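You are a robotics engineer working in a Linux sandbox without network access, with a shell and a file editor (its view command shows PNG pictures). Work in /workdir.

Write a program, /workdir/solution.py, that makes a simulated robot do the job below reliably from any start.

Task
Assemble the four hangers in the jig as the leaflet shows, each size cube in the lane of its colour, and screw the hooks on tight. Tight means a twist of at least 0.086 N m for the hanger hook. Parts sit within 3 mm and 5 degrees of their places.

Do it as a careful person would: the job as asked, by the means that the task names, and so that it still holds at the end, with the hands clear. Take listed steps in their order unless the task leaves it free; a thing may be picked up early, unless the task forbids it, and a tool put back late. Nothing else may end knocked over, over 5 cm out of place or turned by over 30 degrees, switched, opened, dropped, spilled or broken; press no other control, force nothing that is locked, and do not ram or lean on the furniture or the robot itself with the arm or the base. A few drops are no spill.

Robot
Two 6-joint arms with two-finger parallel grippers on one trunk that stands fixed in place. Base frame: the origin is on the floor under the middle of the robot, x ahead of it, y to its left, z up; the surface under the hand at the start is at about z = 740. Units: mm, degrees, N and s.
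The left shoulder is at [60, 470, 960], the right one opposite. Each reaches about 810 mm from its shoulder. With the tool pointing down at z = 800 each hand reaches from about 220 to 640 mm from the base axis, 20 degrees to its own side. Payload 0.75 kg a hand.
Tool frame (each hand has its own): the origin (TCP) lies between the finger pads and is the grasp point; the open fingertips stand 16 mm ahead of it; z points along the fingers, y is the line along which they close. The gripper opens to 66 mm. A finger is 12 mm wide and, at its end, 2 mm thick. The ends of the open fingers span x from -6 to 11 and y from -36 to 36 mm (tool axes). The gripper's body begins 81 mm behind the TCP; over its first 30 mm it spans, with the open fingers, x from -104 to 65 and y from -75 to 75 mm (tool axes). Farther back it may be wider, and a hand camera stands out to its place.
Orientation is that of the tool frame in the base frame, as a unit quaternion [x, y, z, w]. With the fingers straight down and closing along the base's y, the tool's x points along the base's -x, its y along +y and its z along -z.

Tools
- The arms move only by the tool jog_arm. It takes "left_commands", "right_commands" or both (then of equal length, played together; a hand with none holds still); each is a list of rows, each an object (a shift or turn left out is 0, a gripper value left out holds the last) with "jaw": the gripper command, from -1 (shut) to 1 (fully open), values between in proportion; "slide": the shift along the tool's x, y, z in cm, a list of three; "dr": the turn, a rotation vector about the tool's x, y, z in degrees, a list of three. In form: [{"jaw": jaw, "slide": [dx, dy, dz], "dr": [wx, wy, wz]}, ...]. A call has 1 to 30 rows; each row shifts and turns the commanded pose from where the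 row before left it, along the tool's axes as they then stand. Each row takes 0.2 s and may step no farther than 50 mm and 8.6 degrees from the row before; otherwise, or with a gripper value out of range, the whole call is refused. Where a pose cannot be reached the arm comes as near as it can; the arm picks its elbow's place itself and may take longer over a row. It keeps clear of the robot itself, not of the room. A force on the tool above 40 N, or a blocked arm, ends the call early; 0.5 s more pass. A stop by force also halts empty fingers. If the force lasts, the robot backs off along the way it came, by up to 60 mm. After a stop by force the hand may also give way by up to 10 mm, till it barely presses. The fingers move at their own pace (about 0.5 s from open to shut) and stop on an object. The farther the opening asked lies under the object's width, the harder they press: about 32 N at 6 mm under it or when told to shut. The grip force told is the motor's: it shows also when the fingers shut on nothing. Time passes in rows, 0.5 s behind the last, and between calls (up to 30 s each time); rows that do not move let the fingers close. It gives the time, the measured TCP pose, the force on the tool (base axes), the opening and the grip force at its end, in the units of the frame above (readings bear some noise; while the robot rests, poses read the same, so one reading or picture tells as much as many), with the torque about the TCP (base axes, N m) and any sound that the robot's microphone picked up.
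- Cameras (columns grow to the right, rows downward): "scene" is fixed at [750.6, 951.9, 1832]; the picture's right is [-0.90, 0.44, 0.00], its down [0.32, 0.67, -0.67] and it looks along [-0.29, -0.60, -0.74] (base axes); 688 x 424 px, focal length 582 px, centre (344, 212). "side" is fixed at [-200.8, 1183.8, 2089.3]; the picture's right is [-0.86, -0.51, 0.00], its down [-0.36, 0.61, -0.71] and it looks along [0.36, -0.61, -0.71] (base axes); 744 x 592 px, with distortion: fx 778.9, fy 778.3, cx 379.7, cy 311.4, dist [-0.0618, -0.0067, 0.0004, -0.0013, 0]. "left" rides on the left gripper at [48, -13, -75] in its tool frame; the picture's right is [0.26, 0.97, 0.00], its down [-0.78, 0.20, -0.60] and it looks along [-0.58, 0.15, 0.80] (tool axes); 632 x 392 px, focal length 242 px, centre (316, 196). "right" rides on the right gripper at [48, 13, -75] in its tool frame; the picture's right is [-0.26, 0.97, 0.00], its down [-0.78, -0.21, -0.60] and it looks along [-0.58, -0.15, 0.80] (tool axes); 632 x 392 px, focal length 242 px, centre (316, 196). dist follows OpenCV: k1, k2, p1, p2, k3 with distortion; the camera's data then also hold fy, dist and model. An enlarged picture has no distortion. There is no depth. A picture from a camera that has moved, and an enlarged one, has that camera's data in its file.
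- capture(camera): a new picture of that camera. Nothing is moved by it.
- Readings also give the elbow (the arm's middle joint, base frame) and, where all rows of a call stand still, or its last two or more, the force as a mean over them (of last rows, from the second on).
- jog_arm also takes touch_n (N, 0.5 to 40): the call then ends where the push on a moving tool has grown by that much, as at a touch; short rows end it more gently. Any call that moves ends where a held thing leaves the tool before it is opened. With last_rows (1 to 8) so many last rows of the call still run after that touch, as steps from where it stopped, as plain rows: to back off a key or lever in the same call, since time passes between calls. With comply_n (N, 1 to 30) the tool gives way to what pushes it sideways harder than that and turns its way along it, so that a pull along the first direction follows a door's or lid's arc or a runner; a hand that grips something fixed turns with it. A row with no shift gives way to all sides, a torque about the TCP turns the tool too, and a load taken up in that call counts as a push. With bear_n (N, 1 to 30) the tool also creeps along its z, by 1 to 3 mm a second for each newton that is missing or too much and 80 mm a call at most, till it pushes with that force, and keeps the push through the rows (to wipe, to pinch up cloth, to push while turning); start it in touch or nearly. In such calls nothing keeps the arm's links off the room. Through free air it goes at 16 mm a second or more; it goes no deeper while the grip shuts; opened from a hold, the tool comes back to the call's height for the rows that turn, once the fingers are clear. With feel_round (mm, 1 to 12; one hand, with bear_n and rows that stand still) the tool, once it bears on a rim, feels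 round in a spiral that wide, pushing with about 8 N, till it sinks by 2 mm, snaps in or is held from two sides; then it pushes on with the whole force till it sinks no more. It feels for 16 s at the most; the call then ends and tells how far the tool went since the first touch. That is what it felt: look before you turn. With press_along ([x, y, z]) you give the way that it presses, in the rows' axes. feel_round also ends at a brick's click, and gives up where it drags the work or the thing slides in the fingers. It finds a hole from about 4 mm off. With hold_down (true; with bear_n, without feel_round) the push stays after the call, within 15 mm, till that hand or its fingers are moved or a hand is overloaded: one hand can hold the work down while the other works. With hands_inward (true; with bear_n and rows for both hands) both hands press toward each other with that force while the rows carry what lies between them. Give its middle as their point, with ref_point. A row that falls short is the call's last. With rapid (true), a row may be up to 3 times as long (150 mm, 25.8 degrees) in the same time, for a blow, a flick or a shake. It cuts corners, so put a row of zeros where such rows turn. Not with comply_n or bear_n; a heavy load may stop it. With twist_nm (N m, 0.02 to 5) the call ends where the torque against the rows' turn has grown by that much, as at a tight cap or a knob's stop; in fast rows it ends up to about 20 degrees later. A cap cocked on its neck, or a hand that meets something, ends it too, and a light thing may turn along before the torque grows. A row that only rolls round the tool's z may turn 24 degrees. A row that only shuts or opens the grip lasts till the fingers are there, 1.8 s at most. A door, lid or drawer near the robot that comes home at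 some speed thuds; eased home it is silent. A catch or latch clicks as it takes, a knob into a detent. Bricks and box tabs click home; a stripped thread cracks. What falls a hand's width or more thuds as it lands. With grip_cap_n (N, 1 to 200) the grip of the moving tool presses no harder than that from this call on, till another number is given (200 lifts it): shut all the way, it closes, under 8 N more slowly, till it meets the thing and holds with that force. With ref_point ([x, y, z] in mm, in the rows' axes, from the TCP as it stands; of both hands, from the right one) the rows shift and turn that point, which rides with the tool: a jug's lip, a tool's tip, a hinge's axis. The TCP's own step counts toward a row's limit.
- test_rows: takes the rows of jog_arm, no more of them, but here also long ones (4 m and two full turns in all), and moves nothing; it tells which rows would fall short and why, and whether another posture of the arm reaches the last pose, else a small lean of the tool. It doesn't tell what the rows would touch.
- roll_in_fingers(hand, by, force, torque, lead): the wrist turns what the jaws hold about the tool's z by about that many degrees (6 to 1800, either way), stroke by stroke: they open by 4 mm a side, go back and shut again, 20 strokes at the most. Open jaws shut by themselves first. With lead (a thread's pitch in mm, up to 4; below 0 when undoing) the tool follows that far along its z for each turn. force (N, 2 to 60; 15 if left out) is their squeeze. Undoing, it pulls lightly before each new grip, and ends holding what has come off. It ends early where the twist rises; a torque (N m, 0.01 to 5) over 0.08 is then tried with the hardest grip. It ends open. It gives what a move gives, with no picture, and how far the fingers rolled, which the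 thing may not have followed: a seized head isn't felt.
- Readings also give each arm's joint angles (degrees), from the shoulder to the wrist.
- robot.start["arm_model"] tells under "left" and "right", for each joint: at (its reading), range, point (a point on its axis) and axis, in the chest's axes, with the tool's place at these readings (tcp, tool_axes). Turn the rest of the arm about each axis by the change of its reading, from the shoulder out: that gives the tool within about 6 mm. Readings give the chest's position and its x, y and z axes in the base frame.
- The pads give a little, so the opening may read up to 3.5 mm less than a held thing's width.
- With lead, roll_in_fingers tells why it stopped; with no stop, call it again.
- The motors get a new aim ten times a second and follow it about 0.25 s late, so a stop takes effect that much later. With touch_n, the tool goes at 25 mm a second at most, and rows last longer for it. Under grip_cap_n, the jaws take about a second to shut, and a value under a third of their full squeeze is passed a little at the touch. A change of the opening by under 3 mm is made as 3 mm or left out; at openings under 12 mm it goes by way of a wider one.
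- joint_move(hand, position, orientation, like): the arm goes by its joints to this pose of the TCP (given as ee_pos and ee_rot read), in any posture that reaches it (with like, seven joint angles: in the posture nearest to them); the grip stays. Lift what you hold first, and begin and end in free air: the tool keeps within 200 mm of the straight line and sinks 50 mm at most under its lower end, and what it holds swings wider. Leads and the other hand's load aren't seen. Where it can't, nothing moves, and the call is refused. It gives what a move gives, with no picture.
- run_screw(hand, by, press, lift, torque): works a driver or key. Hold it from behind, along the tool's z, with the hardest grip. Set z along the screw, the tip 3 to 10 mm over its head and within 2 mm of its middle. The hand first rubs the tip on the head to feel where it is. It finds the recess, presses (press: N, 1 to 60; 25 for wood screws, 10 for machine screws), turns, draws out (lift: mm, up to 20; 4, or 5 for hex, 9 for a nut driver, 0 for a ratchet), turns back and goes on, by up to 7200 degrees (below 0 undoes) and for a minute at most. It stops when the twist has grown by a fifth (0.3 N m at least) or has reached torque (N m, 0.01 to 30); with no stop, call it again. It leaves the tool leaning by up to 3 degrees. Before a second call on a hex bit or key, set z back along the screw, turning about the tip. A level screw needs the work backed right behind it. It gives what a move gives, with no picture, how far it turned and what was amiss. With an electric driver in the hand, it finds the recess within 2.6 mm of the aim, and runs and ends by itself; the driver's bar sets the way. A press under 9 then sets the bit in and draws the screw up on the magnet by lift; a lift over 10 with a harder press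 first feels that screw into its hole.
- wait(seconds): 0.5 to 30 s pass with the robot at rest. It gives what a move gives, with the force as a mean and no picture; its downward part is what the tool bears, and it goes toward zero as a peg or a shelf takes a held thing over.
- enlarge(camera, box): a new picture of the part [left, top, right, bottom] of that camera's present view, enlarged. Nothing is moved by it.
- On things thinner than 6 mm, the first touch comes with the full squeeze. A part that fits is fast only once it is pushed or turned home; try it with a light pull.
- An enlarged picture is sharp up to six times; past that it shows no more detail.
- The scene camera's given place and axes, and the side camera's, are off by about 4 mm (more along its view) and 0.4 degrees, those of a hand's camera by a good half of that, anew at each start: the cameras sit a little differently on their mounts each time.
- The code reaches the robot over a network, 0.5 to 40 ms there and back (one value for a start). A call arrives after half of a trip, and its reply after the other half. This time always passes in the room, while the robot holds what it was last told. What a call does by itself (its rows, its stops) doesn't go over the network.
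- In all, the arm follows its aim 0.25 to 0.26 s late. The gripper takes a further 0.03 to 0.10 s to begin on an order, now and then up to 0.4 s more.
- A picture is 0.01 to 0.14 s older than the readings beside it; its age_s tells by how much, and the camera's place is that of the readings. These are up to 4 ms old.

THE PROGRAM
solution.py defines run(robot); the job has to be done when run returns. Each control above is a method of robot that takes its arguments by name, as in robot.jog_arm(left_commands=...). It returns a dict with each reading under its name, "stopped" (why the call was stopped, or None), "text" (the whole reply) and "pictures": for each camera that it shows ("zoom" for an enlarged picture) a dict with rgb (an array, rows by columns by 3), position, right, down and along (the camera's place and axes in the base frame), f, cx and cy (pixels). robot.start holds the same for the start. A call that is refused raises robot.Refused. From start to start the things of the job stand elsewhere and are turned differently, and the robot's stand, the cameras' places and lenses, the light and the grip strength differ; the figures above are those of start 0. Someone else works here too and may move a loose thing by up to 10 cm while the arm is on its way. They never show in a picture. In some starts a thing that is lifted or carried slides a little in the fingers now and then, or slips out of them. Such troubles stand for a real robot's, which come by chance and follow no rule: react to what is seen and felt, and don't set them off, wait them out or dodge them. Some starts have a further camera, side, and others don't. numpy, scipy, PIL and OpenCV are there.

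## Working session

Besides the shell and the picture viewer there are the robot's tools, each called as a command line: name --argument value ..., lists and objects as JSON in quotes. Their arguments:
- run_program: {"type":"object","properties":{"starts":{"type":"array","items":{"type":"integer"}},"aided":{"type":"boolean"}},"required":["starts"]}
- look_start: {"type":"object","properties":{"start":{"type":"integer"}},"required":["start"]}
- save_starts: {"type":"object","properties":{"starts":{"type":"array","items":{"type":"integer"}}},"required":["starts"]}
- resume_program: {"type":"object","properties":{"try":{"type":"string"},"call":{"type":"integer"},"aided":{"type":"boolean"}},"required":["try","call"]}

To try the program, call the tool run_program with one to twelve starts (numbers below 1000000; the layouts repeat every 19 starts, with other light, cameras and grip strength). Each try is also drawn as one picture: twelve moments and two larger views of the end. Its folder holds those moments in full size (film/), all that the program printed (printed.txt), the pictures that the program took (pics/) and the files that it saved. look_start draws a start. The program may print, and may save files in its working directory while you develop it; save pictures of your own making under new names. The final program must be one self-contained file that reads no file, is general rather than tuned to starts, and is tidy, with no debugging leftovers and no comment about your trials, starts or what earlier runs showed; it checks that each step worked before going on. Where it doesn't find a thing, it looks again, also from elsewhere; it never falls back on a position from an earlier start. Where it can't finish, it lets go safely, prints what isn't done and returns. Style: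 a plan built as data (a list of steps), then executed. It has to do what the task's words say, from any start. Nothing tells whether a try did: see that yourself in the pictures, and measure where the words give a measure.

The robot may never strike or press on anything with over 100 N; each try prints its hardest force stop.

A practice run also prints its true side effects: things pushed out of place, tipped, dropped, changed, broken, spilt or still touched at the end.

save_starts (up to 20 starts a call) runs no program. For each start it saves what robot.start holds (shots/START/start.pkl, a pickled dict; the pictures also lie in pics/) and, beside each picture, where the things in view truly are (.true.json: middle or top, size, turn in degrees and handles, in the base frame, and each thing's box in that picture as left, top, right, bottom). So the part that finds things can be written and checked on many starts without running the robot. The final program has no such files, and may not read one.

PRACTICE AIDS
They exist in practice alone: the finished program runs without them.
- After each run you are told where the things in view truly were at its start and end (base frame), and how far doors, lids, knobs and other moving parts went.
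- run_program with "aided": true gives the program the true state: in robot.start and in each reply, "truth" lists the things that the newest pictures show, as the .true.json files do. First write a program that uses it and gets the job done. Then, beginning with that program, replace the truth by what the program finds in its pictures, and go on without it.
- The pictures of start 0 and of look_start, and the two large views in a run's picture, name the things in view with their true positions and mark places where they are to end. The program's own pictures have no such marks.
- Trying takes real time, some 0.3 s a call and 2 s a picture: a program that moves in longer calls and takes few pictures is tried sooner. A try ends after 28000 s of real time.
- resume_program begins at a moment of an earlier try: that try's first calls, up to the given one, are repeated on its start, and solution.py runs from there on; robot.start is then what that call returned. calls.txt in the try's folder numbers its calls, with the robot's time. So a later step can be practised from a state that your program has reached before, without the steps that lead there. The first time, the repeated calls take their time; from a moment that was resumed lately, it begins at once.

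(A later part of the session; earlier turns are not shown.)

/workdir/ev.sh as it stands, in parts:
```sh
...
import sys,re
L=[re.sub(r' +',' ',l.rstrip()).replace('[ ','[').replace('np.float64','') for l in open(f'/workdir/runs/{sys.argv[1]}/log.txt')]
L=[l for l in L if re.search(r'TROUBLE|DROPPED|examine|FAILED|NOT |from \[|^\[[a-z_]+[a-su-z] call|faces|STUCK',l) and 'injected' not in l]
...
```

View /tmp/s.png

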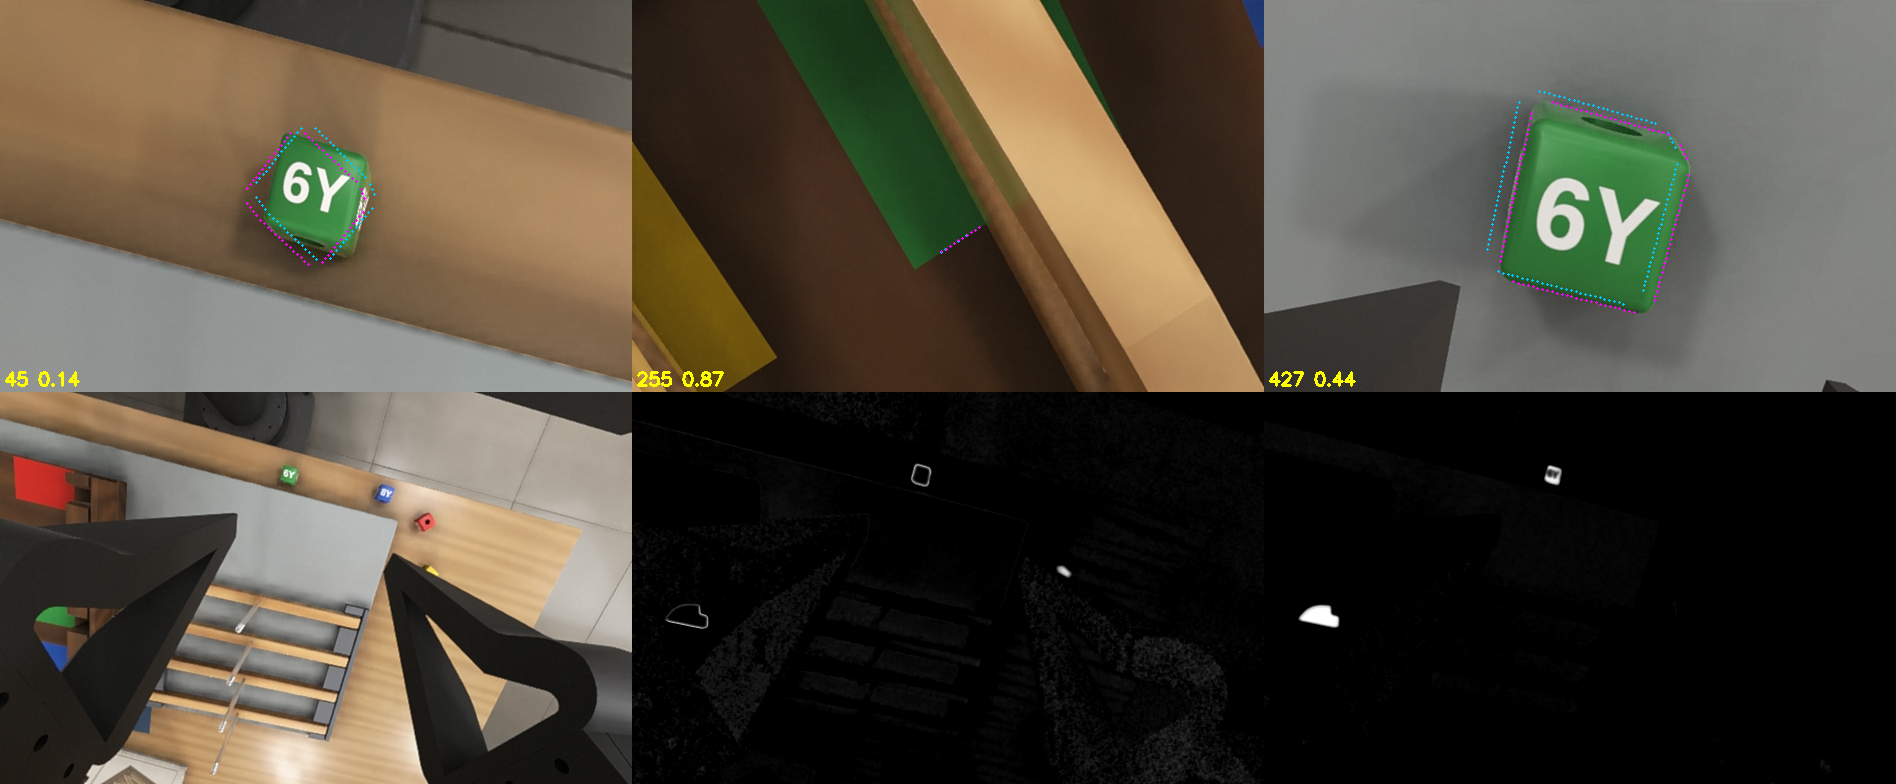

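```bash
cd /workdir; grep -h -A1 "examine cube" runs/0[345]*/log.txt | grep -v "^--" | sed -E 's/np.float64//g; s/^ *[0-9]+ +[0-9]+ f[0-9]+ +//' | paste - - | awk '{print}' | cut -c1-150 | grep -v "48[789]\.\|49[012]\." | head -40; cat src/36_strays.py
```

```text
examine cube [687.21 171.82 746.32] [0.01 0.06 1.  ] 0.58 303	faces [(1.45), (1.25), (1.24)] [0.01 0.06 1.  ]
examine cube [353.94 190.26 759.32] [ 0.01 -0.06  1.  ] 0.65 318	faces [(1.38), (0.96), (1.2)] [ 0.01 -0.06  1.  ]
examine cube [587.59  87.55 767.8 ] [-0.87  0.1  -0.48] 0.31 17	faces [0.0, 0.0, (0.36)] [0.05 0.99 0.13]
examine cube [596.07  86.56 770.17] [ 0.04 -0.25  0.97] 0.0 0	faces [0.0, 0.0, 0.0] [ 0.04 -0.25  0.97]
examine cube [592.45  82.08 770.24] [-0.42 -0.63  0.65] 0.0 0	faces [0.0, 0.0, 0.0] [-0.42 -0.63  0.65]
examine cube [434.01 111.73 760.4 ] [-0.  0.  1.] 0.56 307	faces [(1.06), (1.1), (1.1)] [ 0. -0. -1.]
examine cube [473.11 438.04 747.  ] [-0.    0.04  1.  ] 0.59 307	faces [(1.18), (0.98), (1.17)] [-0.    0.04  1.  ]
examine cube [375.5  173.37 760.14] [-0.31  0.95 -0.03] 0.68 292	faces [(0.97), (1.12), (1.06)] [-0.01  0.03  1.  ]
examine cube [346.71 191.73 760.08] [-0.03  0.04  1.  ] 0.74 309	faces [(1.41), (0.98), (1.24)] [-0.03  0.04  1.  ]
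examine cube [437.75 137.66 760.31] [ 0. -0. -1.] 0.64 276	faces [(0.86), (1.39), (1.19)] [-0.  0.  1.]
examine cube [438.42 136.29 760.35] [-0.06 -0.    1.  ] 0.68 274	faces [(0.95), (1.36), (1.26)] [-0.06 -0.    1.  ]
examine cube [437.05 136.61 760.53] [-0.01 -0.01  1.  ] 0.68 247	faces [(1.2), (0.95), (1.33)] [-0.01 -0.01  1.  ]
examine cube [363.92 135.79 759.95] [-0.04  0.01  1.  ] 0.73 323	faces [(0.95), (1.27), (1.31)] [-0.04  0.01  1.  ]
examine cube [497.75 275.95 760.27] [ 0.01 -0.04  1.  ] 0.65 323	faces [(1.21), (0.98), (1.31)] [ 0.01 -0.04  1.  ]
examine cube [501.26 146.26 769.05] [-0.06  0.01  1.  ] 0.72 197	faces [(1.15), (0.97), (1.04)] [-0.06  0.01  1.  ]
examine cube [662.27 400.78 747.99] [ 0.01 -0.02 -1.  ] 0.57 324	faces [(1.17), (1.4), (1.38)] [-0.01  0.02  1.  ]
examine cube [294.32 424.72 747.09] [-0.05  1.   -0.03] 0.7 297	faces [(0.98), (1.43), (0.9)] [0.   0.03 1.  ]
examine cube [486.85  16.55 761.81] [0.02 0.01 1.  ] 0.5 124	faces [(0.28), (0.31), (0.3)] [-0.02 -0.01 -1.  ]
examine cube [372.6  442.06 747.15] [0.   0.02 1.  ] 0.68 287	faces [(0.98), (1.27), (1.27)] [0.   0.02 1.  ]


# ---------------------------------------------------------------- finding parts that lie anyhow

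def cores(kind, colour):
    """Points well inside a part, by their paint."""
    if kind == 'cube':
        return {colour: np.array([(0, 0, 0), *product((-5.5, 5.5), repeat=3)])}
    if kind == 'hook':
        return {'chrome': skeleton([(0, 0, 0)] + HOOK_WIRE, 5)[0]}
    if kind == 'bar':
        return {'wood': np.array(list(product((-4, 4), np.linspace(-121, 121, 12), (3, 9)))),
                'chrome': skeleton([(0, 0, 18), (0, 0, STUD_TOP)], 6)[0]}
    return {'wood': np.array([(x, y, np.interp(abs(y), YOKE[:, 0], YOKE[:, edge]) + inward) for x in (-4, 4)
                              for y in np.linspace(-120, 120, 17) for edge, inward in ((1, 3.5), (2, -3.5))])}


def drawn(view, things):
    """The depth and the paint of what is known to stand in each pixel."""
    depths, paints = np.full(view.size[::-1], math.inf), np.full(view.size[::-1], 'beyond')
    for thing, piece in [(thing, piece) for thing in [view.fingers, *things] for piece in thing.pieces if piece.paint != 'hole']:
        corners = apply(thing.pose, piece.corners)
        if view.depth(corners).max() < 5:
            continue
        hull, mask = cv2.convexHull(np.round(view.project(corners)).astype(np.int32)), np.zeros(depths.shape, np.uint8)
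        width = 2 * (piece.radius + 1.5 * (piece.paint not in ('', 'tray'))) * view.f / max(view.depth(corners).mean(), 60)
        rows, columns = np.nonzero(cv2.polylines(cv2.fillConvexPoly(mask, hull, 1), [hull], True, 1, 1 + int(width)))
        depth = Obstacles([fixture(thing.pose, piece)]).passage(view.eye, view.eye + view.rays(np.c_[columns, rows]))[0][0]
        depth = np.clip(depth, view.depth(corners).min() - piece.radius, view.depth(corners).max()) - (piece.paint not in ('', 'tray'))
        front = depth < depths[rows, columns]
        depths[rows[front], columns[front]], paints[rows[front], columns[front]] = depth[front], piece.paint
    return depths, paints


def streaks(view, width):
    """How much each pixel stands out as part of something narrower than the width (pixels): as paler, and as darker."""
    pale, disc = np.log(view.blurred(0.6).min(2) + 25), cv2.getStructuringElement(cv2.MORPH_ELLIPSE, (int(width) | 1,) * 2)
    return [cv2.GaussianBlur(cv2.morphologyEx(pale, way, disc), (0, 0), width / 8) for way in (cv2.MORPH_TOPHAT, cv2.MORPH_BLACKHAT)]


def hints(view, paint, paints, scale):
    """From -1 to 1: how much each pixel speaks for an unknown thing of that paint. The scale is in pixels a millimetre."""
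    if paint == 'chrome':
        paler, darker = streaks(view, 7 * scale)
        found = np.maximum(ramp(paler, 0.08, 0.35), ramp(paler + darker, 0.06, 0.22) * (paints == 'tray'))
        return np.minimum(1.5 * found - 0.5, ~np.isin(paints, ('chrome', 'thread', 'cone', 'label')))
    faint = 0.5 * ramp(sum(streaks(view, 24 * scale)), 0.1, 0.3) * (paints == ('beyond' if paint == 'wood' else paint))
    alike = np.isin(paints, (paint, 'yellow', 'beyond') if paint == 'wood' else paint)
    return np.minimum(2 * likeness(view.blurred(0.8), paint) - 1, np.where(alike, faint, 1))


class Traces:
    """What the views say of each point in a block of space: above zero for an unknown thing of a paint, below zero against."""

    def __init__(self, sights, paint, low, high, spacing):
        self.low, self.spacing = low, spacing
        self.points = np.stack(np.meshgrid(*[np.arange(a, b, spacing, np.float32) for a, b in zip(low, high)], indexing='ij'), -1)
        self.values = np.zeros(self.points.shape[:3], np.float32)
        for view, (depths, paints) in sights:
            found = hints(view, paint, paints, view.f / np.linalg.norm((low + high) / 2 - view.eye))
            for points, values in zip(self.points, self.values):
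                pixels = view.project(points)
                columns, rows = np.moveaxis(np.clip(pixels + 0.5, 0, view.size - 1).astype(int), -1, 0)
                values += found[rows, columns] * (view.shows(pixels) & (view.depth(points) < depths[rows, columns] + 3))
        self.values = np.clip(self.values, -2, 3.5)

    def at(self, points):
        index = np.clip(np.round((points - self.low) / self.spacing).astype(int), 0, np.array(self.values.shape) - 1)
        return self.values[index[..., 0], index[..., 1], index[..., 2]]

    def seeds(self, count, random):
        weights = np.maximum(self.values.ravel() - 0.3, 0).astype(float) ** 4 + 1e-9
        return self.points.reshape(-1, 3)[random.choice(len(weights), count, p=weights / weights.sum())]


def frames_along(directions, random):
    """Rotations that take z to the directions, each with a chance roll."""
    z = unit(directions)
    x = unit(np.cross(z, random.normal(size=z.shape)))
    return np.stack([x, np.cross(z, x), z], -1)


def stray_poses(views, things, kind, colour, low, high):
    """Poses between low and high at which the views may show a part that is not among the things, the likeliest first."""
    sights, marks = [(view, drawn(view, things)) for view in views], cores(kind, colour)
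    spacing, random = max(np.prod(high - low) / 1.5e6, 1.5 ** 3) ** (1 / 3), np.random.default_rng(0)
    traces = {paint: Traces(sights, paint, low, high, spacing) for paint in marks}

    def scores(R, p):
        return sum(traces[paint].at(points @ R.swapaxes(-1, -2) + p[..., None, :]).sum(-1)
                   for paint, points in marks.items()) / sum(map(len, marks.values()))

    paint, points = next(iter(marks.items()))
    (a, b), (u, v) = traces[paint].seeds(600000, random).reshape(2, -1, 3), random.choice(points, (2, 300000))
    span = np.linalg.norm(v - u, axis=1)
    fitting = np.flatnonzero((abs(np.linalg.norm(b - a, axis=1) - span) < 4) & (span > 0.3 * span.max()))[:30000]
    a, b, u, v = a[fitting], b[fitting], u[fitting], v[fitting]
    R = frames_along(b - a, random) @ frames_along(v - u, random).swapaxes(1, 2)
    p, middle, extent = a - np.einsum('nij,nj->ni', R, u), points.mean(0), np.ptp(np.concatenate(list(marks.values())), axis=0)
    levers = np.maximum(np.roll(extent, 1), np.roll(extent, 2)) / 2
    for count, step in zip((400, 300, 200, 150, 100, 80, 60, 60, 60, 60), 5 * 0.82 ** np.arange(10)):
        best = np.argsort(-scores(R, p))[:count]
        jolts = random.normal(size=(len(best), 40, 6)) * step * np.linspace(0, 1.5, 40)[:, None]
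        turned = R[best, None] @ Rotation.from_rotvec((jolts[..., 3:] / levers).reshape(-1, 3)).as_matrix().reshape(-1, 40, 3, 3)
        moved = (p[best] + R[best] @ middle)[:, None] + jolts[..., :3] - turned @ middle
        kept = np.arange(len(best)), scores(turned, moved).argmax(1)
        R, p = turned[kept], moved[kept]
    given = []
    for score, T in sorted(zip(scores(R, p), map(pose, R, p)), key=lambda pair: -pair[0]):
        places = apply(T, np.concatenate(list(marks.values())))
        if score > 0.4 and all(np.linalg.norm(places[:, None] - old, axis=2).min(1).max() > 7 for old in given):
            given.append(places)
            log('     guess', round(score, 2), T[:3, 3], T[:3, 2])
            yield T
```

```bash
cd /workdir; awk '$2>=165 && $2<=330' runs/054_start400/log.txt | grep -v -E "tour|jig seen|still there|guess|stray" | cut -c1-170 | head -40; ls runs/054_start400/*.pkl; cat /tmp/t5.py
```

```text
  245  165 f107    measure bar [0.06 0.07 0.11] [-0.09  0.26 -0.05] 0.79 630 
  248  170 f111    hold bar [ 0.89  0.23 -0.4 ] [0.08 0.19 0.12] 0.81 0.81 644 3.7 
  255  173 f115    hold bar [ 0.26 -0.01  0.93] [0.01 0.04 0.14] 0.78 0.78 641 3.7 
  269  183 f120    watch [-0.42  1.81 -1.13] [ 0.01 -0.43 -0.11] 0.76 542
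  288  196 f125    watch [-1.88 -1.    3.01] [-0.31  1.4  -1.15] 0.77 518
  288  196 f125    half 20.822687747410463 18.835339946883927
  288  196 f125    STUCK
  288  198 f130    hold bar [-1.65  0.11  0.38] [ 0.21  1.56 -0.78] 0.78 0.78 612 3.7 
  300  208 f135    watch [ 0.32 -1.37  6.04] [-0.64 -0.46  0.12] 0.67 563
  319  221 f140    watch [ 0.45  1.45 -2.43] [-0.16 -0.99 -0.32] 0.79 415
  319  221 f140    half 13.287024416870276 11.738357712208886
  321  222 f140    down 3.5 [ 0.22 -0.36  2.2 ] [-2.5  4.3  0.6]
  322  223 f140    down -3 [ 0.84 -1.35  0.99] [-1.5  2.8  7.2]
  326  228 f141    stays bar [ 0.67 -0.68 -2.76] [ 0.22 -0.21  0.03] 0.76 593
  326  228 f141 bar red: left from [384.73 285.62 752.08] to [310.39 -17.44 766.2 ] place tilt 0 0 cost 1.5 
  335  233 f142    measure bar [ 0.38 -0.13 -1.66] [-0.   -0.04  0.05] 0.79 615 
  338  236 f143    measure bar [-0.13  0.06 -0.44] [-0.06  0.42 -0.07] 0.8 665 
  342  241 f147    hold bar [ 0.45 -0.06  0.04] [-0.2   0.04  0.01] 0.81 0.82 703 3.7 
  345  242 f147 TROUBLE the left arm was stopped: stopped in row 8 (left hand): the held thing left the tool; the commanded pose is now the measured one
  387  267 f166    examine bar [384.17 286.4  764.39] [ 0.03  0.   -1.  ] 0.76 445
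  387  267 f166 TROUBLE freeing the bar slipped out of the fingers
  398  273 f170    jig [415.27 -17.04 766.2 ] 0.30833784129650316
  453  294 f189    examine bar [384.34 287.57 763.9 ] [ 0.02  0.   -1.  ] 0.83 463
  453  294 f189 TROUBLE no grip takes the bar to its place
  464  301 f193    jig [415.43 -16.74 766.2 ] 0.43027425593226143
  518  322 f212    examine bar [384.22 287.32 763.86] [ 0.01  0.   -1.  ] 0.84 462
  518  322 f212 TROUBLE no grip takes the bar to its place
  530  329 f216    jig [415.65 -16.79 766.2 ] 0.4357865160010531
runs/054_start400/ck_bar_blue.pkl
runs/054_start400/ck_bar_green.pkl
runs/054_start400/ck_bar_red_t0.pkl
runs/054_start400/ck_bar_red_t1.pkl
runs/054_start400/ck_bar_red_t2.pkl
runs/054_start400/ck_bar_red_t3.pkl
runs/054_start400/ck_bar_red_t4.pkl
runs/054_start400/ck_bar_red_t5.pkl
runs/054_start400/ck_bar_red_t6.pkl
runs/054_start400/ck_bar_yellow.pkl
runs/054_start400/ck_calibrate.pkl
runs/054_start400/ck_cube_blue.pkl
runs/054_start400/ck_cube_green.pkl
runs/054_start400/ck_cube_yellow.pkl
runs/054_start400/ck_hook_blue.pkl
runs/054_start400/ck_hook_green.pkl
runs/054_start400/ck_hook_yellow.pkl
runs/054_start400/ck_jig.pkl
runs/054_start400/ck_screw_blue.pkl
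runs/054_start400/ck_screw_green.pkl
runs/054_start400/ck_screw_yellow.pkl
runs/054_start400/ck_survey.pkl
runs/054_start400/ck_yoke_blue.pkl
runs/054_start400/ck_yoke_green.pkl
runs/054_start400/ck_yoke_yellow.pkl
runs/054_start400/fits.pkl
runs/054_start400/scouts.pkl
exec(open('/workdir/dev/lib.py').read())
job=load_ck(sys.argv[1]);C=job.cell;kind=sys.argv[2];colour=sys.argv[3]
for part in job.loose(kind,colour):
    if not part.astray: continue
    part.pose=C.rested(part);print(part.pose,C.bench.place,C.jig.place)
    room=C.scenery(part);rise=C.way_out(part);print('rise',rise)
    how=HANDLING[kind]
    for arm in C.arms:
        for name,grips,poses in(('fine',how.grips,[part.pose@A for A in how.alike]),('rough',rough_grips(part,room),[part.pose])):
            a=[grip_cost(arm,g,poses,0,0)[0] for g in grips];b=[grip_cost(arm,g,poses,rise,how.hover)[0] for g in grips];c=[grip_cost(arm,g,poses,rise,how.hover,room)[0] for g in grips]
            print(arm.side,name,len(grips),[int(np.isfinite(x).sum()) for x in(a,b,c)],min(c,default=None))
    t=time.time();leg=first_leg(C,part,job.goals(kind,colour),job.stops(part,colour));print(leg and (leg.arm.side,leg.end,leg.cost),time.time()-t)
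```

```bash
cd /workdir; wc src/*.py; ls runs | tail -12; cat src/35_find.py src/36_strays.py
```

```text
   151    533   3761 src/10_geom.py
   189   1217   8546 src/15_shapes.py
   228   1392  11655 src/20_arm.py
   244   1593  12483 src/30_sight.py
   176   1335  10027 src/35_find.py
   114    845   7139 src/36_strays.py
    54    281   2321 src/40_calib.py
   171   1051   8663 src/50_cell.py
   274   2225  14860 src/60_plan.py
   413   2993  24355 src/65_eyes.py
   436   2535  21236 src/70_hands.py
   209   1111   9803 src/80_job.py
  2659  17111 134849 total
052_start202
053_start202
054_start400
054_start401
054_start402
054_start403
054_start404
054_start405
054_start406
054_start407
054_start408
054_start409


# ---------------------------------------------------------------- finding things in pictures

def spot_jig(view):
    """The jig's rough pose, from its row of colour patches; None if fewer than three show."""
    spots = [(LANES[colour], middle) for colour in COLOURS for middle, area in blobs(view, colour, FLOOR_Z)
             if 1200 < area < 4500]
    best = []
    for (lane_a, a), (lane_b, b) in product(spots, spots):
        if lane_b > lane_a and 0.8 < np.linalg.norm(b - a) / (lane_b - lane_a) < 1.25:
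            row = sorted({lane: p for lane, p in spots
                          if np.linalg.norm(a + (b - a) * (lane - lane_a) / (lane_b - lane_a) - p) < 15}.items())
            best = max(best, row, key=len)
    if len(best) < 3:
        return None
    across = best[-1][1] - best[0][1]
    R = rot_z(math.atan2(across[1], across[0]))
    return pose(R, np.mean([p - R @ (lane, 60, 0) for lane, p in best], axis=0))


def match_jig(view, T):
    """Of the poses round T, the one at which the jig's patches show best, whatever stands on them."""
    spots, scores = area((-120, -120), (121, 121), 4), []
    turns = [T @ pose(rot_z(angle)) for angle in degrees(-30, 30, 3)]
    for turned in turns:
        total = 0
        for colour, (aside, along) in product(COLOURS, product((-27, -16, 16, 27), (24, 36, 60, 84, 96))):
            pixels = np.clip(view.project(spots + apply(turned, (LANES[colour] + aside, along, 0))), 0, view.size - 1).astype(int)
            inside = abs(aside) < 21 and 30 < along < 90
            total = total + ramp(view.tint(colour)[pixels[:, 1], pixels[:, 0]], 0.1, 0.3) * (1 if inside else -0.7)
        scores.append(total)
    turn, spot = divmod(int(np.argmax(scores)), len(spots))
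    return shifted(turns[turn], spots[spot])


class LabelSight(Sight):
    """A sight of the jig in which the middles of its white labels count."""

    def middle(self, T, label):
        for half in ((12, 16), (8.5, 13), (8.5, 13)):
            spots = label + np.stack(np.meshgrid(*[np.arange(-h, h + 0.1, 0.4) for h in half], [0]), -1)[:, :, 0]
            pixels = self.view.project(apply(T, spots))
            rgb = sample(self.view.rgb, pixels)
            white = np.maximum(rgb[..., 2] - 1.15 * np.percentile(rgb[..., 2], 45) - 3, 0) * (spots[..., 0] > -127.5)
            label = (spots * white[..., None]).sum((0, 1)) / white.sum() if white.sum() > 1 else label
        extent = np.sqrt(((spots - label) ** 2 * white[..., None]).sum((0, 1)) / max(white.sum(), 1))
        whole = (self.view.shows(pixels, 1).all() and 2.8 < extent[0] < 4.3 and 4.6 < extent[1] < 6.2
                 and (rgb[..., 0] < 0.55 * np.median(rgb[..., 0])).mean() < 0.003)
        return label if whole else None

    def evidence(self, pieces, x, doubt):
        T = nudged(self.pose, x)
        pairs = [(label, seen) for label in LABELS if (seen := self.middle(T, label)) is not None] * 8
        labels, seen = np.reshape(pairs, (-1, 2, 3)).transpose(1, 0, 2)
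        J = slopes(lambda y: self.view.project(apply(nudged(self.pose, y), labels)).ravel(), x)
        found = (self.view.project(apply(T, seen)) - self.view.project(apply(T, labels))).ravel() + J @ x
        return J, np.outer(found, np.ones(STEPS)), np.full((len(J), STEPS), 1 / STEPS), np.full(len(J), 0.6)


def measure_empty_jig(view):
    """The pose of the empty jig and the fit that gave it, in a view whose own pose may be some degrees off."""
    T = spot_jig(view)
    if T is None:
        return None
    for kinds, spread in (((Sight,), (6, 6, 12, 4, 4, 3)), ((Sight, LabelSight), (3, 3, 4, 2, 2, 1))):
        blocks = [Thing('jig', T, pieces=SHAPES['jig'][1:])]
        fit = track([kind(view, T, blocks) for kind in kinds], PATCHES, spread)
        T = nudged(T, fit.nudge)
    return (T, fit) if fit.agreeing > 50 and fit.share > 0.5 else None


def skeleton(corners, spacing):
    """Points along a line through the corners, and its direction at each."""
    corners = np.array(corners, float)
    found = [(a + share * (b - a), unit(b - a)) for a, b in zip(corners, corners[1:])
             for count in [max(1, round(np.linalg.norm(b - a) / spacing))] for share in (np.arange(count) + 0.5) / count]
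    return np.array(found).transpose(1, 0, 2)


# The middle line of a part, how far beside it the ground shows, points just within and past its ends, and a point on its axis.
ENDS = [(0, y, 10) for y in (-116, 116, -134, 134)]
SKELETONS = {
    'bar': (skeleton([(0, -110, 6), (0, 110, 6)], 20), 15, ENDS, 6),
    'yoke': (skeleton([(0, -110, 12), (0, -30, 43), (0, 30, 43), (0, 110, 12)], 20), 19, ENDS, 43),
    'hook': (skeleton([piece.corners[0] for piece in SHAPES['hook'][2:]] + [SHAPES['hook'][-1].corners[1]], 10), 7, [], 17),
}


def presence(view, kind, points):
    """How much the picture looks like that kind of part at the points; below zero where they are not in sight."""
    def make():
        if kind == 'hook':
            grey = shades(view.blurred(0.6))[..., 0]
            found = ramp(cv2.morphologyEx(grey, cv2.MORPH_GRADIENT, np.ones((3, 3))), 0.1, 0.45)
        else:
            found = likeness(view.blurred(0.8), 'wood')
        found = cv2.GaussianBlur(found, (0, 0), 0.8)
        for piece in view.fingers.pieces:
            cv2.fillConvexPoly(found, cv2.convexHull(view.project(apply(view.fingers.pose, piece.corners)).astype(np.int32)), -1)
        found[[0, -1]] = found[:, [0, -1]] = -1
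        return found

    pixels = np.clip(view.project(points) + 0.5, 0, view.size - 1).astype(int)
    return view.layer((kind == 'hook', 'presence'), make)[pixels[..., 1], pixels[..., 0]]


def scan(views, kind, places):
    """Poses at which the pictures may show a part of that kind standing on one of the places, the likeliest first."""
    (line, directions), beside, ends, height = SKELETONS[kind]
    spots = places[:, None] + np.r_[[height * UP], ring(1.6 * beside, height, 8)]
    places = places[np.any([(found[:, 0] > 0.3) & (found[:, 1:].mean(1) < 0.7)
                            for found in (presence(view, kind, spots) for view in views)], axis=0)]
    yaws, scores = degrees(0, 345, 15) if kind == 'hook' else degrees(-90, 85, 5), []
    for R in map(rot_z, yaws):
        points = places[:, None] + np.r_[line, np.reshape(ends, (-1, 3))] @ R.T
        middles = points[:, :len(line)]
        total, count = np.full(points.shape[:2], 0.06), np.full(points.shape[:2], 0.2)
        for view in views:
            aside = beside * unit(np.cross(directions @ R.T, middles - view.eye))
            value, left, right = (presence(view, kind, where) for where in (points, middles + aside, middles - aside))
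            seen = value >= 0
            seen[:, :len(line)] &= np.minimum(left, right) >= 0
            total += seen * np.c_[value[:, :len(line)] * (1 - np.maximum(left, right)), value[:, len(line):][:, :2],
                                  1 - value[:, len(line) + 2:]]
            count += seen
        along, at_ends = np.split(total / count, [len(line)], axis=1)
        scores.append(along.mean(1) * ramp(at_ends, 0.2, 0.55).prod(1))
    best, turn = np.max(scores, axis=0), np.argmax(scores, axis=0)
    while best.max(initial=0) > (0.36 if kind == 'hook' else 0.5):
        index = best.argmax()
        yield flat_pose(places[index], yaws[turn[index]])
        best[np.linalg.norm(places - places[index], axis=1) < 12] = 0


@lru_cache(None)
def face_pattern(text, ink):
    """The middle of a cube's face, at four pixels a millimetre: its label, or its hole if there is no text."""
    pattern = np.zeros((54, 54), np.float32)
    for glyph, (left, right) in zip(text, ((2, 24), (26, 52))):
        drawn = cv2.putText(np.zeros((80, 80), np.uint8), glyph, (10, 65), cv2.FONT_HERSHEY_SIMPLEX, 2, 255, 8)
        x, y, width, height = cv2.boundingRect(drawn)
        pattern[13:42, left:right] = cv2.resize(drawn[y:y + height, x:x + width], (right - left, 29), interpolation=cv2.INTER_AREA)
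    return cv2.GaussianBlur(ink * (pattern if text else cv2.circle(pattern, (27, 27), 13, 255, -1)), (0, 0), 1.2)


def face_score(view, T, colour):
    """How well the picture shows the holes of a cube at this pose, and its labels upright."""
    faces = ([(A, face_pattern(SIZES[colour], -1 if colour == 'yellow' else 1), np.min) for A in spins(4)]
             + [(pose(rot_y(side * 90 * RAD)), face_pattern('', -1), np.max) for side in (-1, 1)])
    marks = np.stack(np.meshgrid([8], np.linspace(-8, 8, 65), np.linspace(8, -8, 65)), -1)[:, 0].transpose(1, 0, 2)
    score = 0.0
    for A, pattern, channel in faces:
        points = apply(T @ A, marks)
        facing, pixels = unit(view.eye - points[32, 32]) @ (T @ A)[:3, 0], view.project(points)
        if (facing > 0.25 and view.shows(pixels, 1).all()
                and not Obstacles([view.fingers]).hide(view.eye, points[8::24, 8::24].reshape(-1, 3)).any()):
            rgb = sample(view.rgb, pixels)
            score += facing * cv2.matchTemplate(rgb.max(2) if colour == 'yellow' else channel(rgb, axis=2), pattern, cv2.TM_CCOEFF_NORMED).max()
    return score


def way_up(views, T, colour):
    """Of the poses that give a cube the same outline as T, the one that its faces show; in doubt T itself."""
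    ways = [np.eye(4), pose(rot_x(math.pi))] + [A @ pose(rot_x(90 * RAD)) for A in spins(4)]
    return T @ max(ways, key=lambda A: sum(face_score(view, T @ A, colour) for view in views) + 0.06 * (A is ways[0]))


def measure_cube(view, colour, place, screens):
    """The pose of the cube that stands near the place, in plain view; or None."""
    if Obstacles([view.fingers]).hide(view.eye, place + ring(14, 0, 8)).any():
        return None
    starts = [flat_pose(place, yaw) for yaw in degrees(0, 60, 30)]
    fits = [(T, track([Sight(view, T, screens)], cube_pieces(colour)[:1], (4, 4, 1.5, 0.3, 0.3, 12), 24)) for T in starts]
    T, fit = max(fits, key=lambda pair: pair[1].agreeing)
    return way_up([view], nudged(T, fit.nudge), colour) if fit.agreeing > 12 and fit.share > 0.45 else None


# ---------------------------------------------------------------- finding parts that lie anyhow

def cores(kind, colour):
    """Points well inside a part, by their paint."""
    if kind == 'cube':
        return {colour: np.array([(0, 0, 0), *product((-5.5, 5.5), repeat=3)])}
    if kind == 'hook':
        return {'chrome': skeleton([(0, 0, 0)] + HOOK_WIRE, 5)[0]}
    if kind == 'bar':
        return {'wood': np.array(list(product((-4, 4), np.linspace(-121, 121, 12), (3, 9)))),
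                'chrome': skeleton([(0, 0, 18), (0, 0, STUD_TOP)], 6)[0]}
    return {'wood': np.array([(x, y, np.interp(abs(y), YOKE[:, 0], YOKE[:, edge]) + inward) for x in (-4, 4)
                              for y in np.linspace(-120, 120, 17) for edge, inward in ((1, 3.5), (2, -3.5))])}


def drawn(view, things):
    """The depth and the paint of what is known to stand in each pixel."""
    depths, paints = np.full(view.size[::-1], math.inf), np.full(view.size[::-1], 'beyond')
    for thing, piece in [(thing, piece) for thing in [view.fingers, *things] for piece in thing.pieces if piece.paint != 'hole']:
        corners = apply(thing.pose, piece.corners)
        if view.depth(corners).max() < 5:
            continue
        hull, mask = cv2.convexHull(np.round(view.project(corners)).astype(np.int32)), np.zeros(depths.shape, np.uint8)
        width = 2 * (piece.radius + 1.5 * (piece.paint not in ('', 'tray'))) * view.f / max(view.depth(corners).mean(), 60)
        rows, columns = np.nonzero(cv2.polylines(cv2.fillConvexPoly(mask, hull, 1), [hull], True, 1, 1 + int(width)))
        depth = Obstacles([fixture(thing.pose, piece)]).passage(view.eye, view.eye + view.rays(np.c_[columns, rows]))[0][0]
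        depth = np.clip(depth, view.depth(corners).min() - piece.radius, view.depth(corners).max()) - (piece.paint not in ('', 'tray'))
        front = depth < depths[rows, columns]
        depths[rows[front], columns[front]], paints[rows[front], columns[front]] = depth[front], piece.paint
    return depths, paints


def streaks(view, width):
    """How much each pixel stands out as part of something narrower than the width (pixels): as paler, and as darker."""
    pale, disc = np.log(view.blurred(0.6).min(2) + 25), cv2.getStructuringElement(cv2.MORPH_ELLIPSE, (int(width) | 1,) * 2)
    return [cv2.GaussianBlur(cv2.morphologyEx(pale, way, disc), (0, 0), width / 8) for way in (cv2.MORPH_TOPHAT, cv2.MORPH_BLACKHAT)]


def hints(view, paint, paints, scale):
    """From -1 to 1: how much each pixel speaks for an unknown thing of that paint. The scale is in pixels a millimetre."""
    if paint == 'chrome':
        paler, darker = streaks(view, 7 * scale)
        found = np.maximum(ramp(paler, 0.08, 0.35), ramp(paler + darker, 0.06, 0.22) * (paints == 'tray'))
        return np.minimum(1.5 * found - 0.5, ~np.isin(paints, ('chrome', 'thread', 'cone', 'label')))
    faint = 0.5 * ramp(sum(streaks(view, 24 * scale)), 0.1, 0.3) * (paints == ('beyond' if paint == 'wood' else paint))
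    alike = np.isin(paints, (paint, 'yellow', 'beyond') if paint == 'wood' else paint)
    return np.minimum(2 * likeness(view.blurred(0.8), paint) - 1, np.where(alike, faint, 1))


class Traces:
    """What the views say of each point in a block of space: above zero for an unknown thing of a paint, below zero against."""

    def __init__(self, sights, paint, low, high, spacing):
        self.low, self.spacing = low, spacing
        self.points = np.stack(np.meshgrid(*[np.arange(a, b, spacing, np.float32) for a, b in zip(low, high)], indexing='ij'), -1)
        self.values = np.zeros(self.points.shape[:3], np.float32)
        for view, (depths, paints) in sights:
            found = hints(view, paint, paints, view.f / np.linalg.norm((low + high) / 2 - view.eye))
            for points, values in zip(self.points, self.values):
                pixels = view.project(points)
                columns, rows = np.moveaxis(np.clip(pixels + 0.5, 0, view.size - 1).astype(int), -1, 0)
                values += found[rows, columns] * (view.shows(pixels) & (view.depth(points) < depths[rows, columns] + 3))
        self.values = np.clip(self.values, -2, 3.5)

    def at(self, points):
        index = np.clip(np.round((points - self.low) / self.spacing).astype(int), 0, np.array(self.values.shape) - 1)
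        return self.values[index[..., 0], index[..., 1], index[..., 2]]

    def seeds(self, count, random):
        weights = np.maximum(self.values.ravel() - 0.3, 0).astype(float) ** 4 + 1e-9
        return self.points.reshape(-1, 3)[random.choice(len(weights), count, p=weights / weights.sum())]


def frames_along(directions, random):
    """Rotations that take z to the directions, each with a chance roll."""
    z = unit(directions)
    x = unit(np.cross(z, random.normal(size=z.shape)))
    return np.stack([x, np.cross(z, x), z], -1)


def stray_poses(views, things, kind, colour, low, high):
    """Poses between low and high at which the views may show a part that is not among the things, the likeliest first."""
    sights, marks = [(view, drawn(view, things)) for view in views], cores(kind, colour)
    spacing, random = max(np.prod(high - low) / 1.5e6, 1.5 ** 3) ** (1 / 3), np.random.default_rng(0)
    traces = {paint: Traces(sights, paint, low, high, spacing) for paint in marks}

    def scores(R, p):
        return sum(traces[paint].at(points @ R.swapaxes(-1, -2) + p[..., None, :]).sum(-1)
                   for paint, points in marks.items()) / sum(map(len, marks.values()))

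    paint, points = next(iter(marks.items()))
    (a, b), (u, v) = traces[paint].seeds(600000, random).reshape(2, -1, 3), random.choice(points, (2, 300000))
    span = np.linalg.norm(v - u, axis=1)
    fitting = np.flatnonzero((abs(np.linalg.norm(b - a, axis=1) - span) < 4) & (span > 0.3 * span.max()))[:30000]
    a, b, u, v = a[fitting], b[fitting], u[fitting], v[fitting]
    R = frames_along(b - a, random) @ frames_along(v - u, random).swapaxes(1, 2)
    p, middle, extent = a - np.einsum('nij,nj->ni', R, u), points.mean(0), np.ptp(np.concatenate(list(marks.values())), axis=0)
    levers = np.maximum(np.roll(extent, 1), np.roll(extent, 2)) / 2
    for count, step in zip((400, 300, 200, 150, 100, 80, 60, 60, 60, 60), 5 * 0.82 ** np.arange(10)):
        best = np.argsort(-scores(R, p))[:count]
        jolts = random.normal(size=(len(best), 40, 6)) * step * np.linspace(0, 1.5, 40)[:, None]
        turned = R[best, None] @ Rotation.from_rotvec((jolts[..., 3:] / levers).reshape(-1, 3)).as_matrix().reshape(-1, 40, 3, 3)
        moved = (p[best] + R[best] @ middle)[:, None] + jolts[..., :3] - turned @ middle
        kept = np.arange(len(best)), scores(turned, moved).argmax(1)
        R, p = turned[kept], moved[kept]
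    given = []
    for score, T in sorted(zip(scores(R, p), map(pose, R, p)), key=lambda pair: -pair[0]):
        places = apply(T, np.concatenate(list(marks.values())))
        if score > 0.4 and all(np.linalg.norm(places[:, None] - old, axis=2).min(1).max() > 7 for old in given):
            given.append(places)
            log('     guess', round(score, 2), T[:3, 3], T[:3, 2])
            yield T
```

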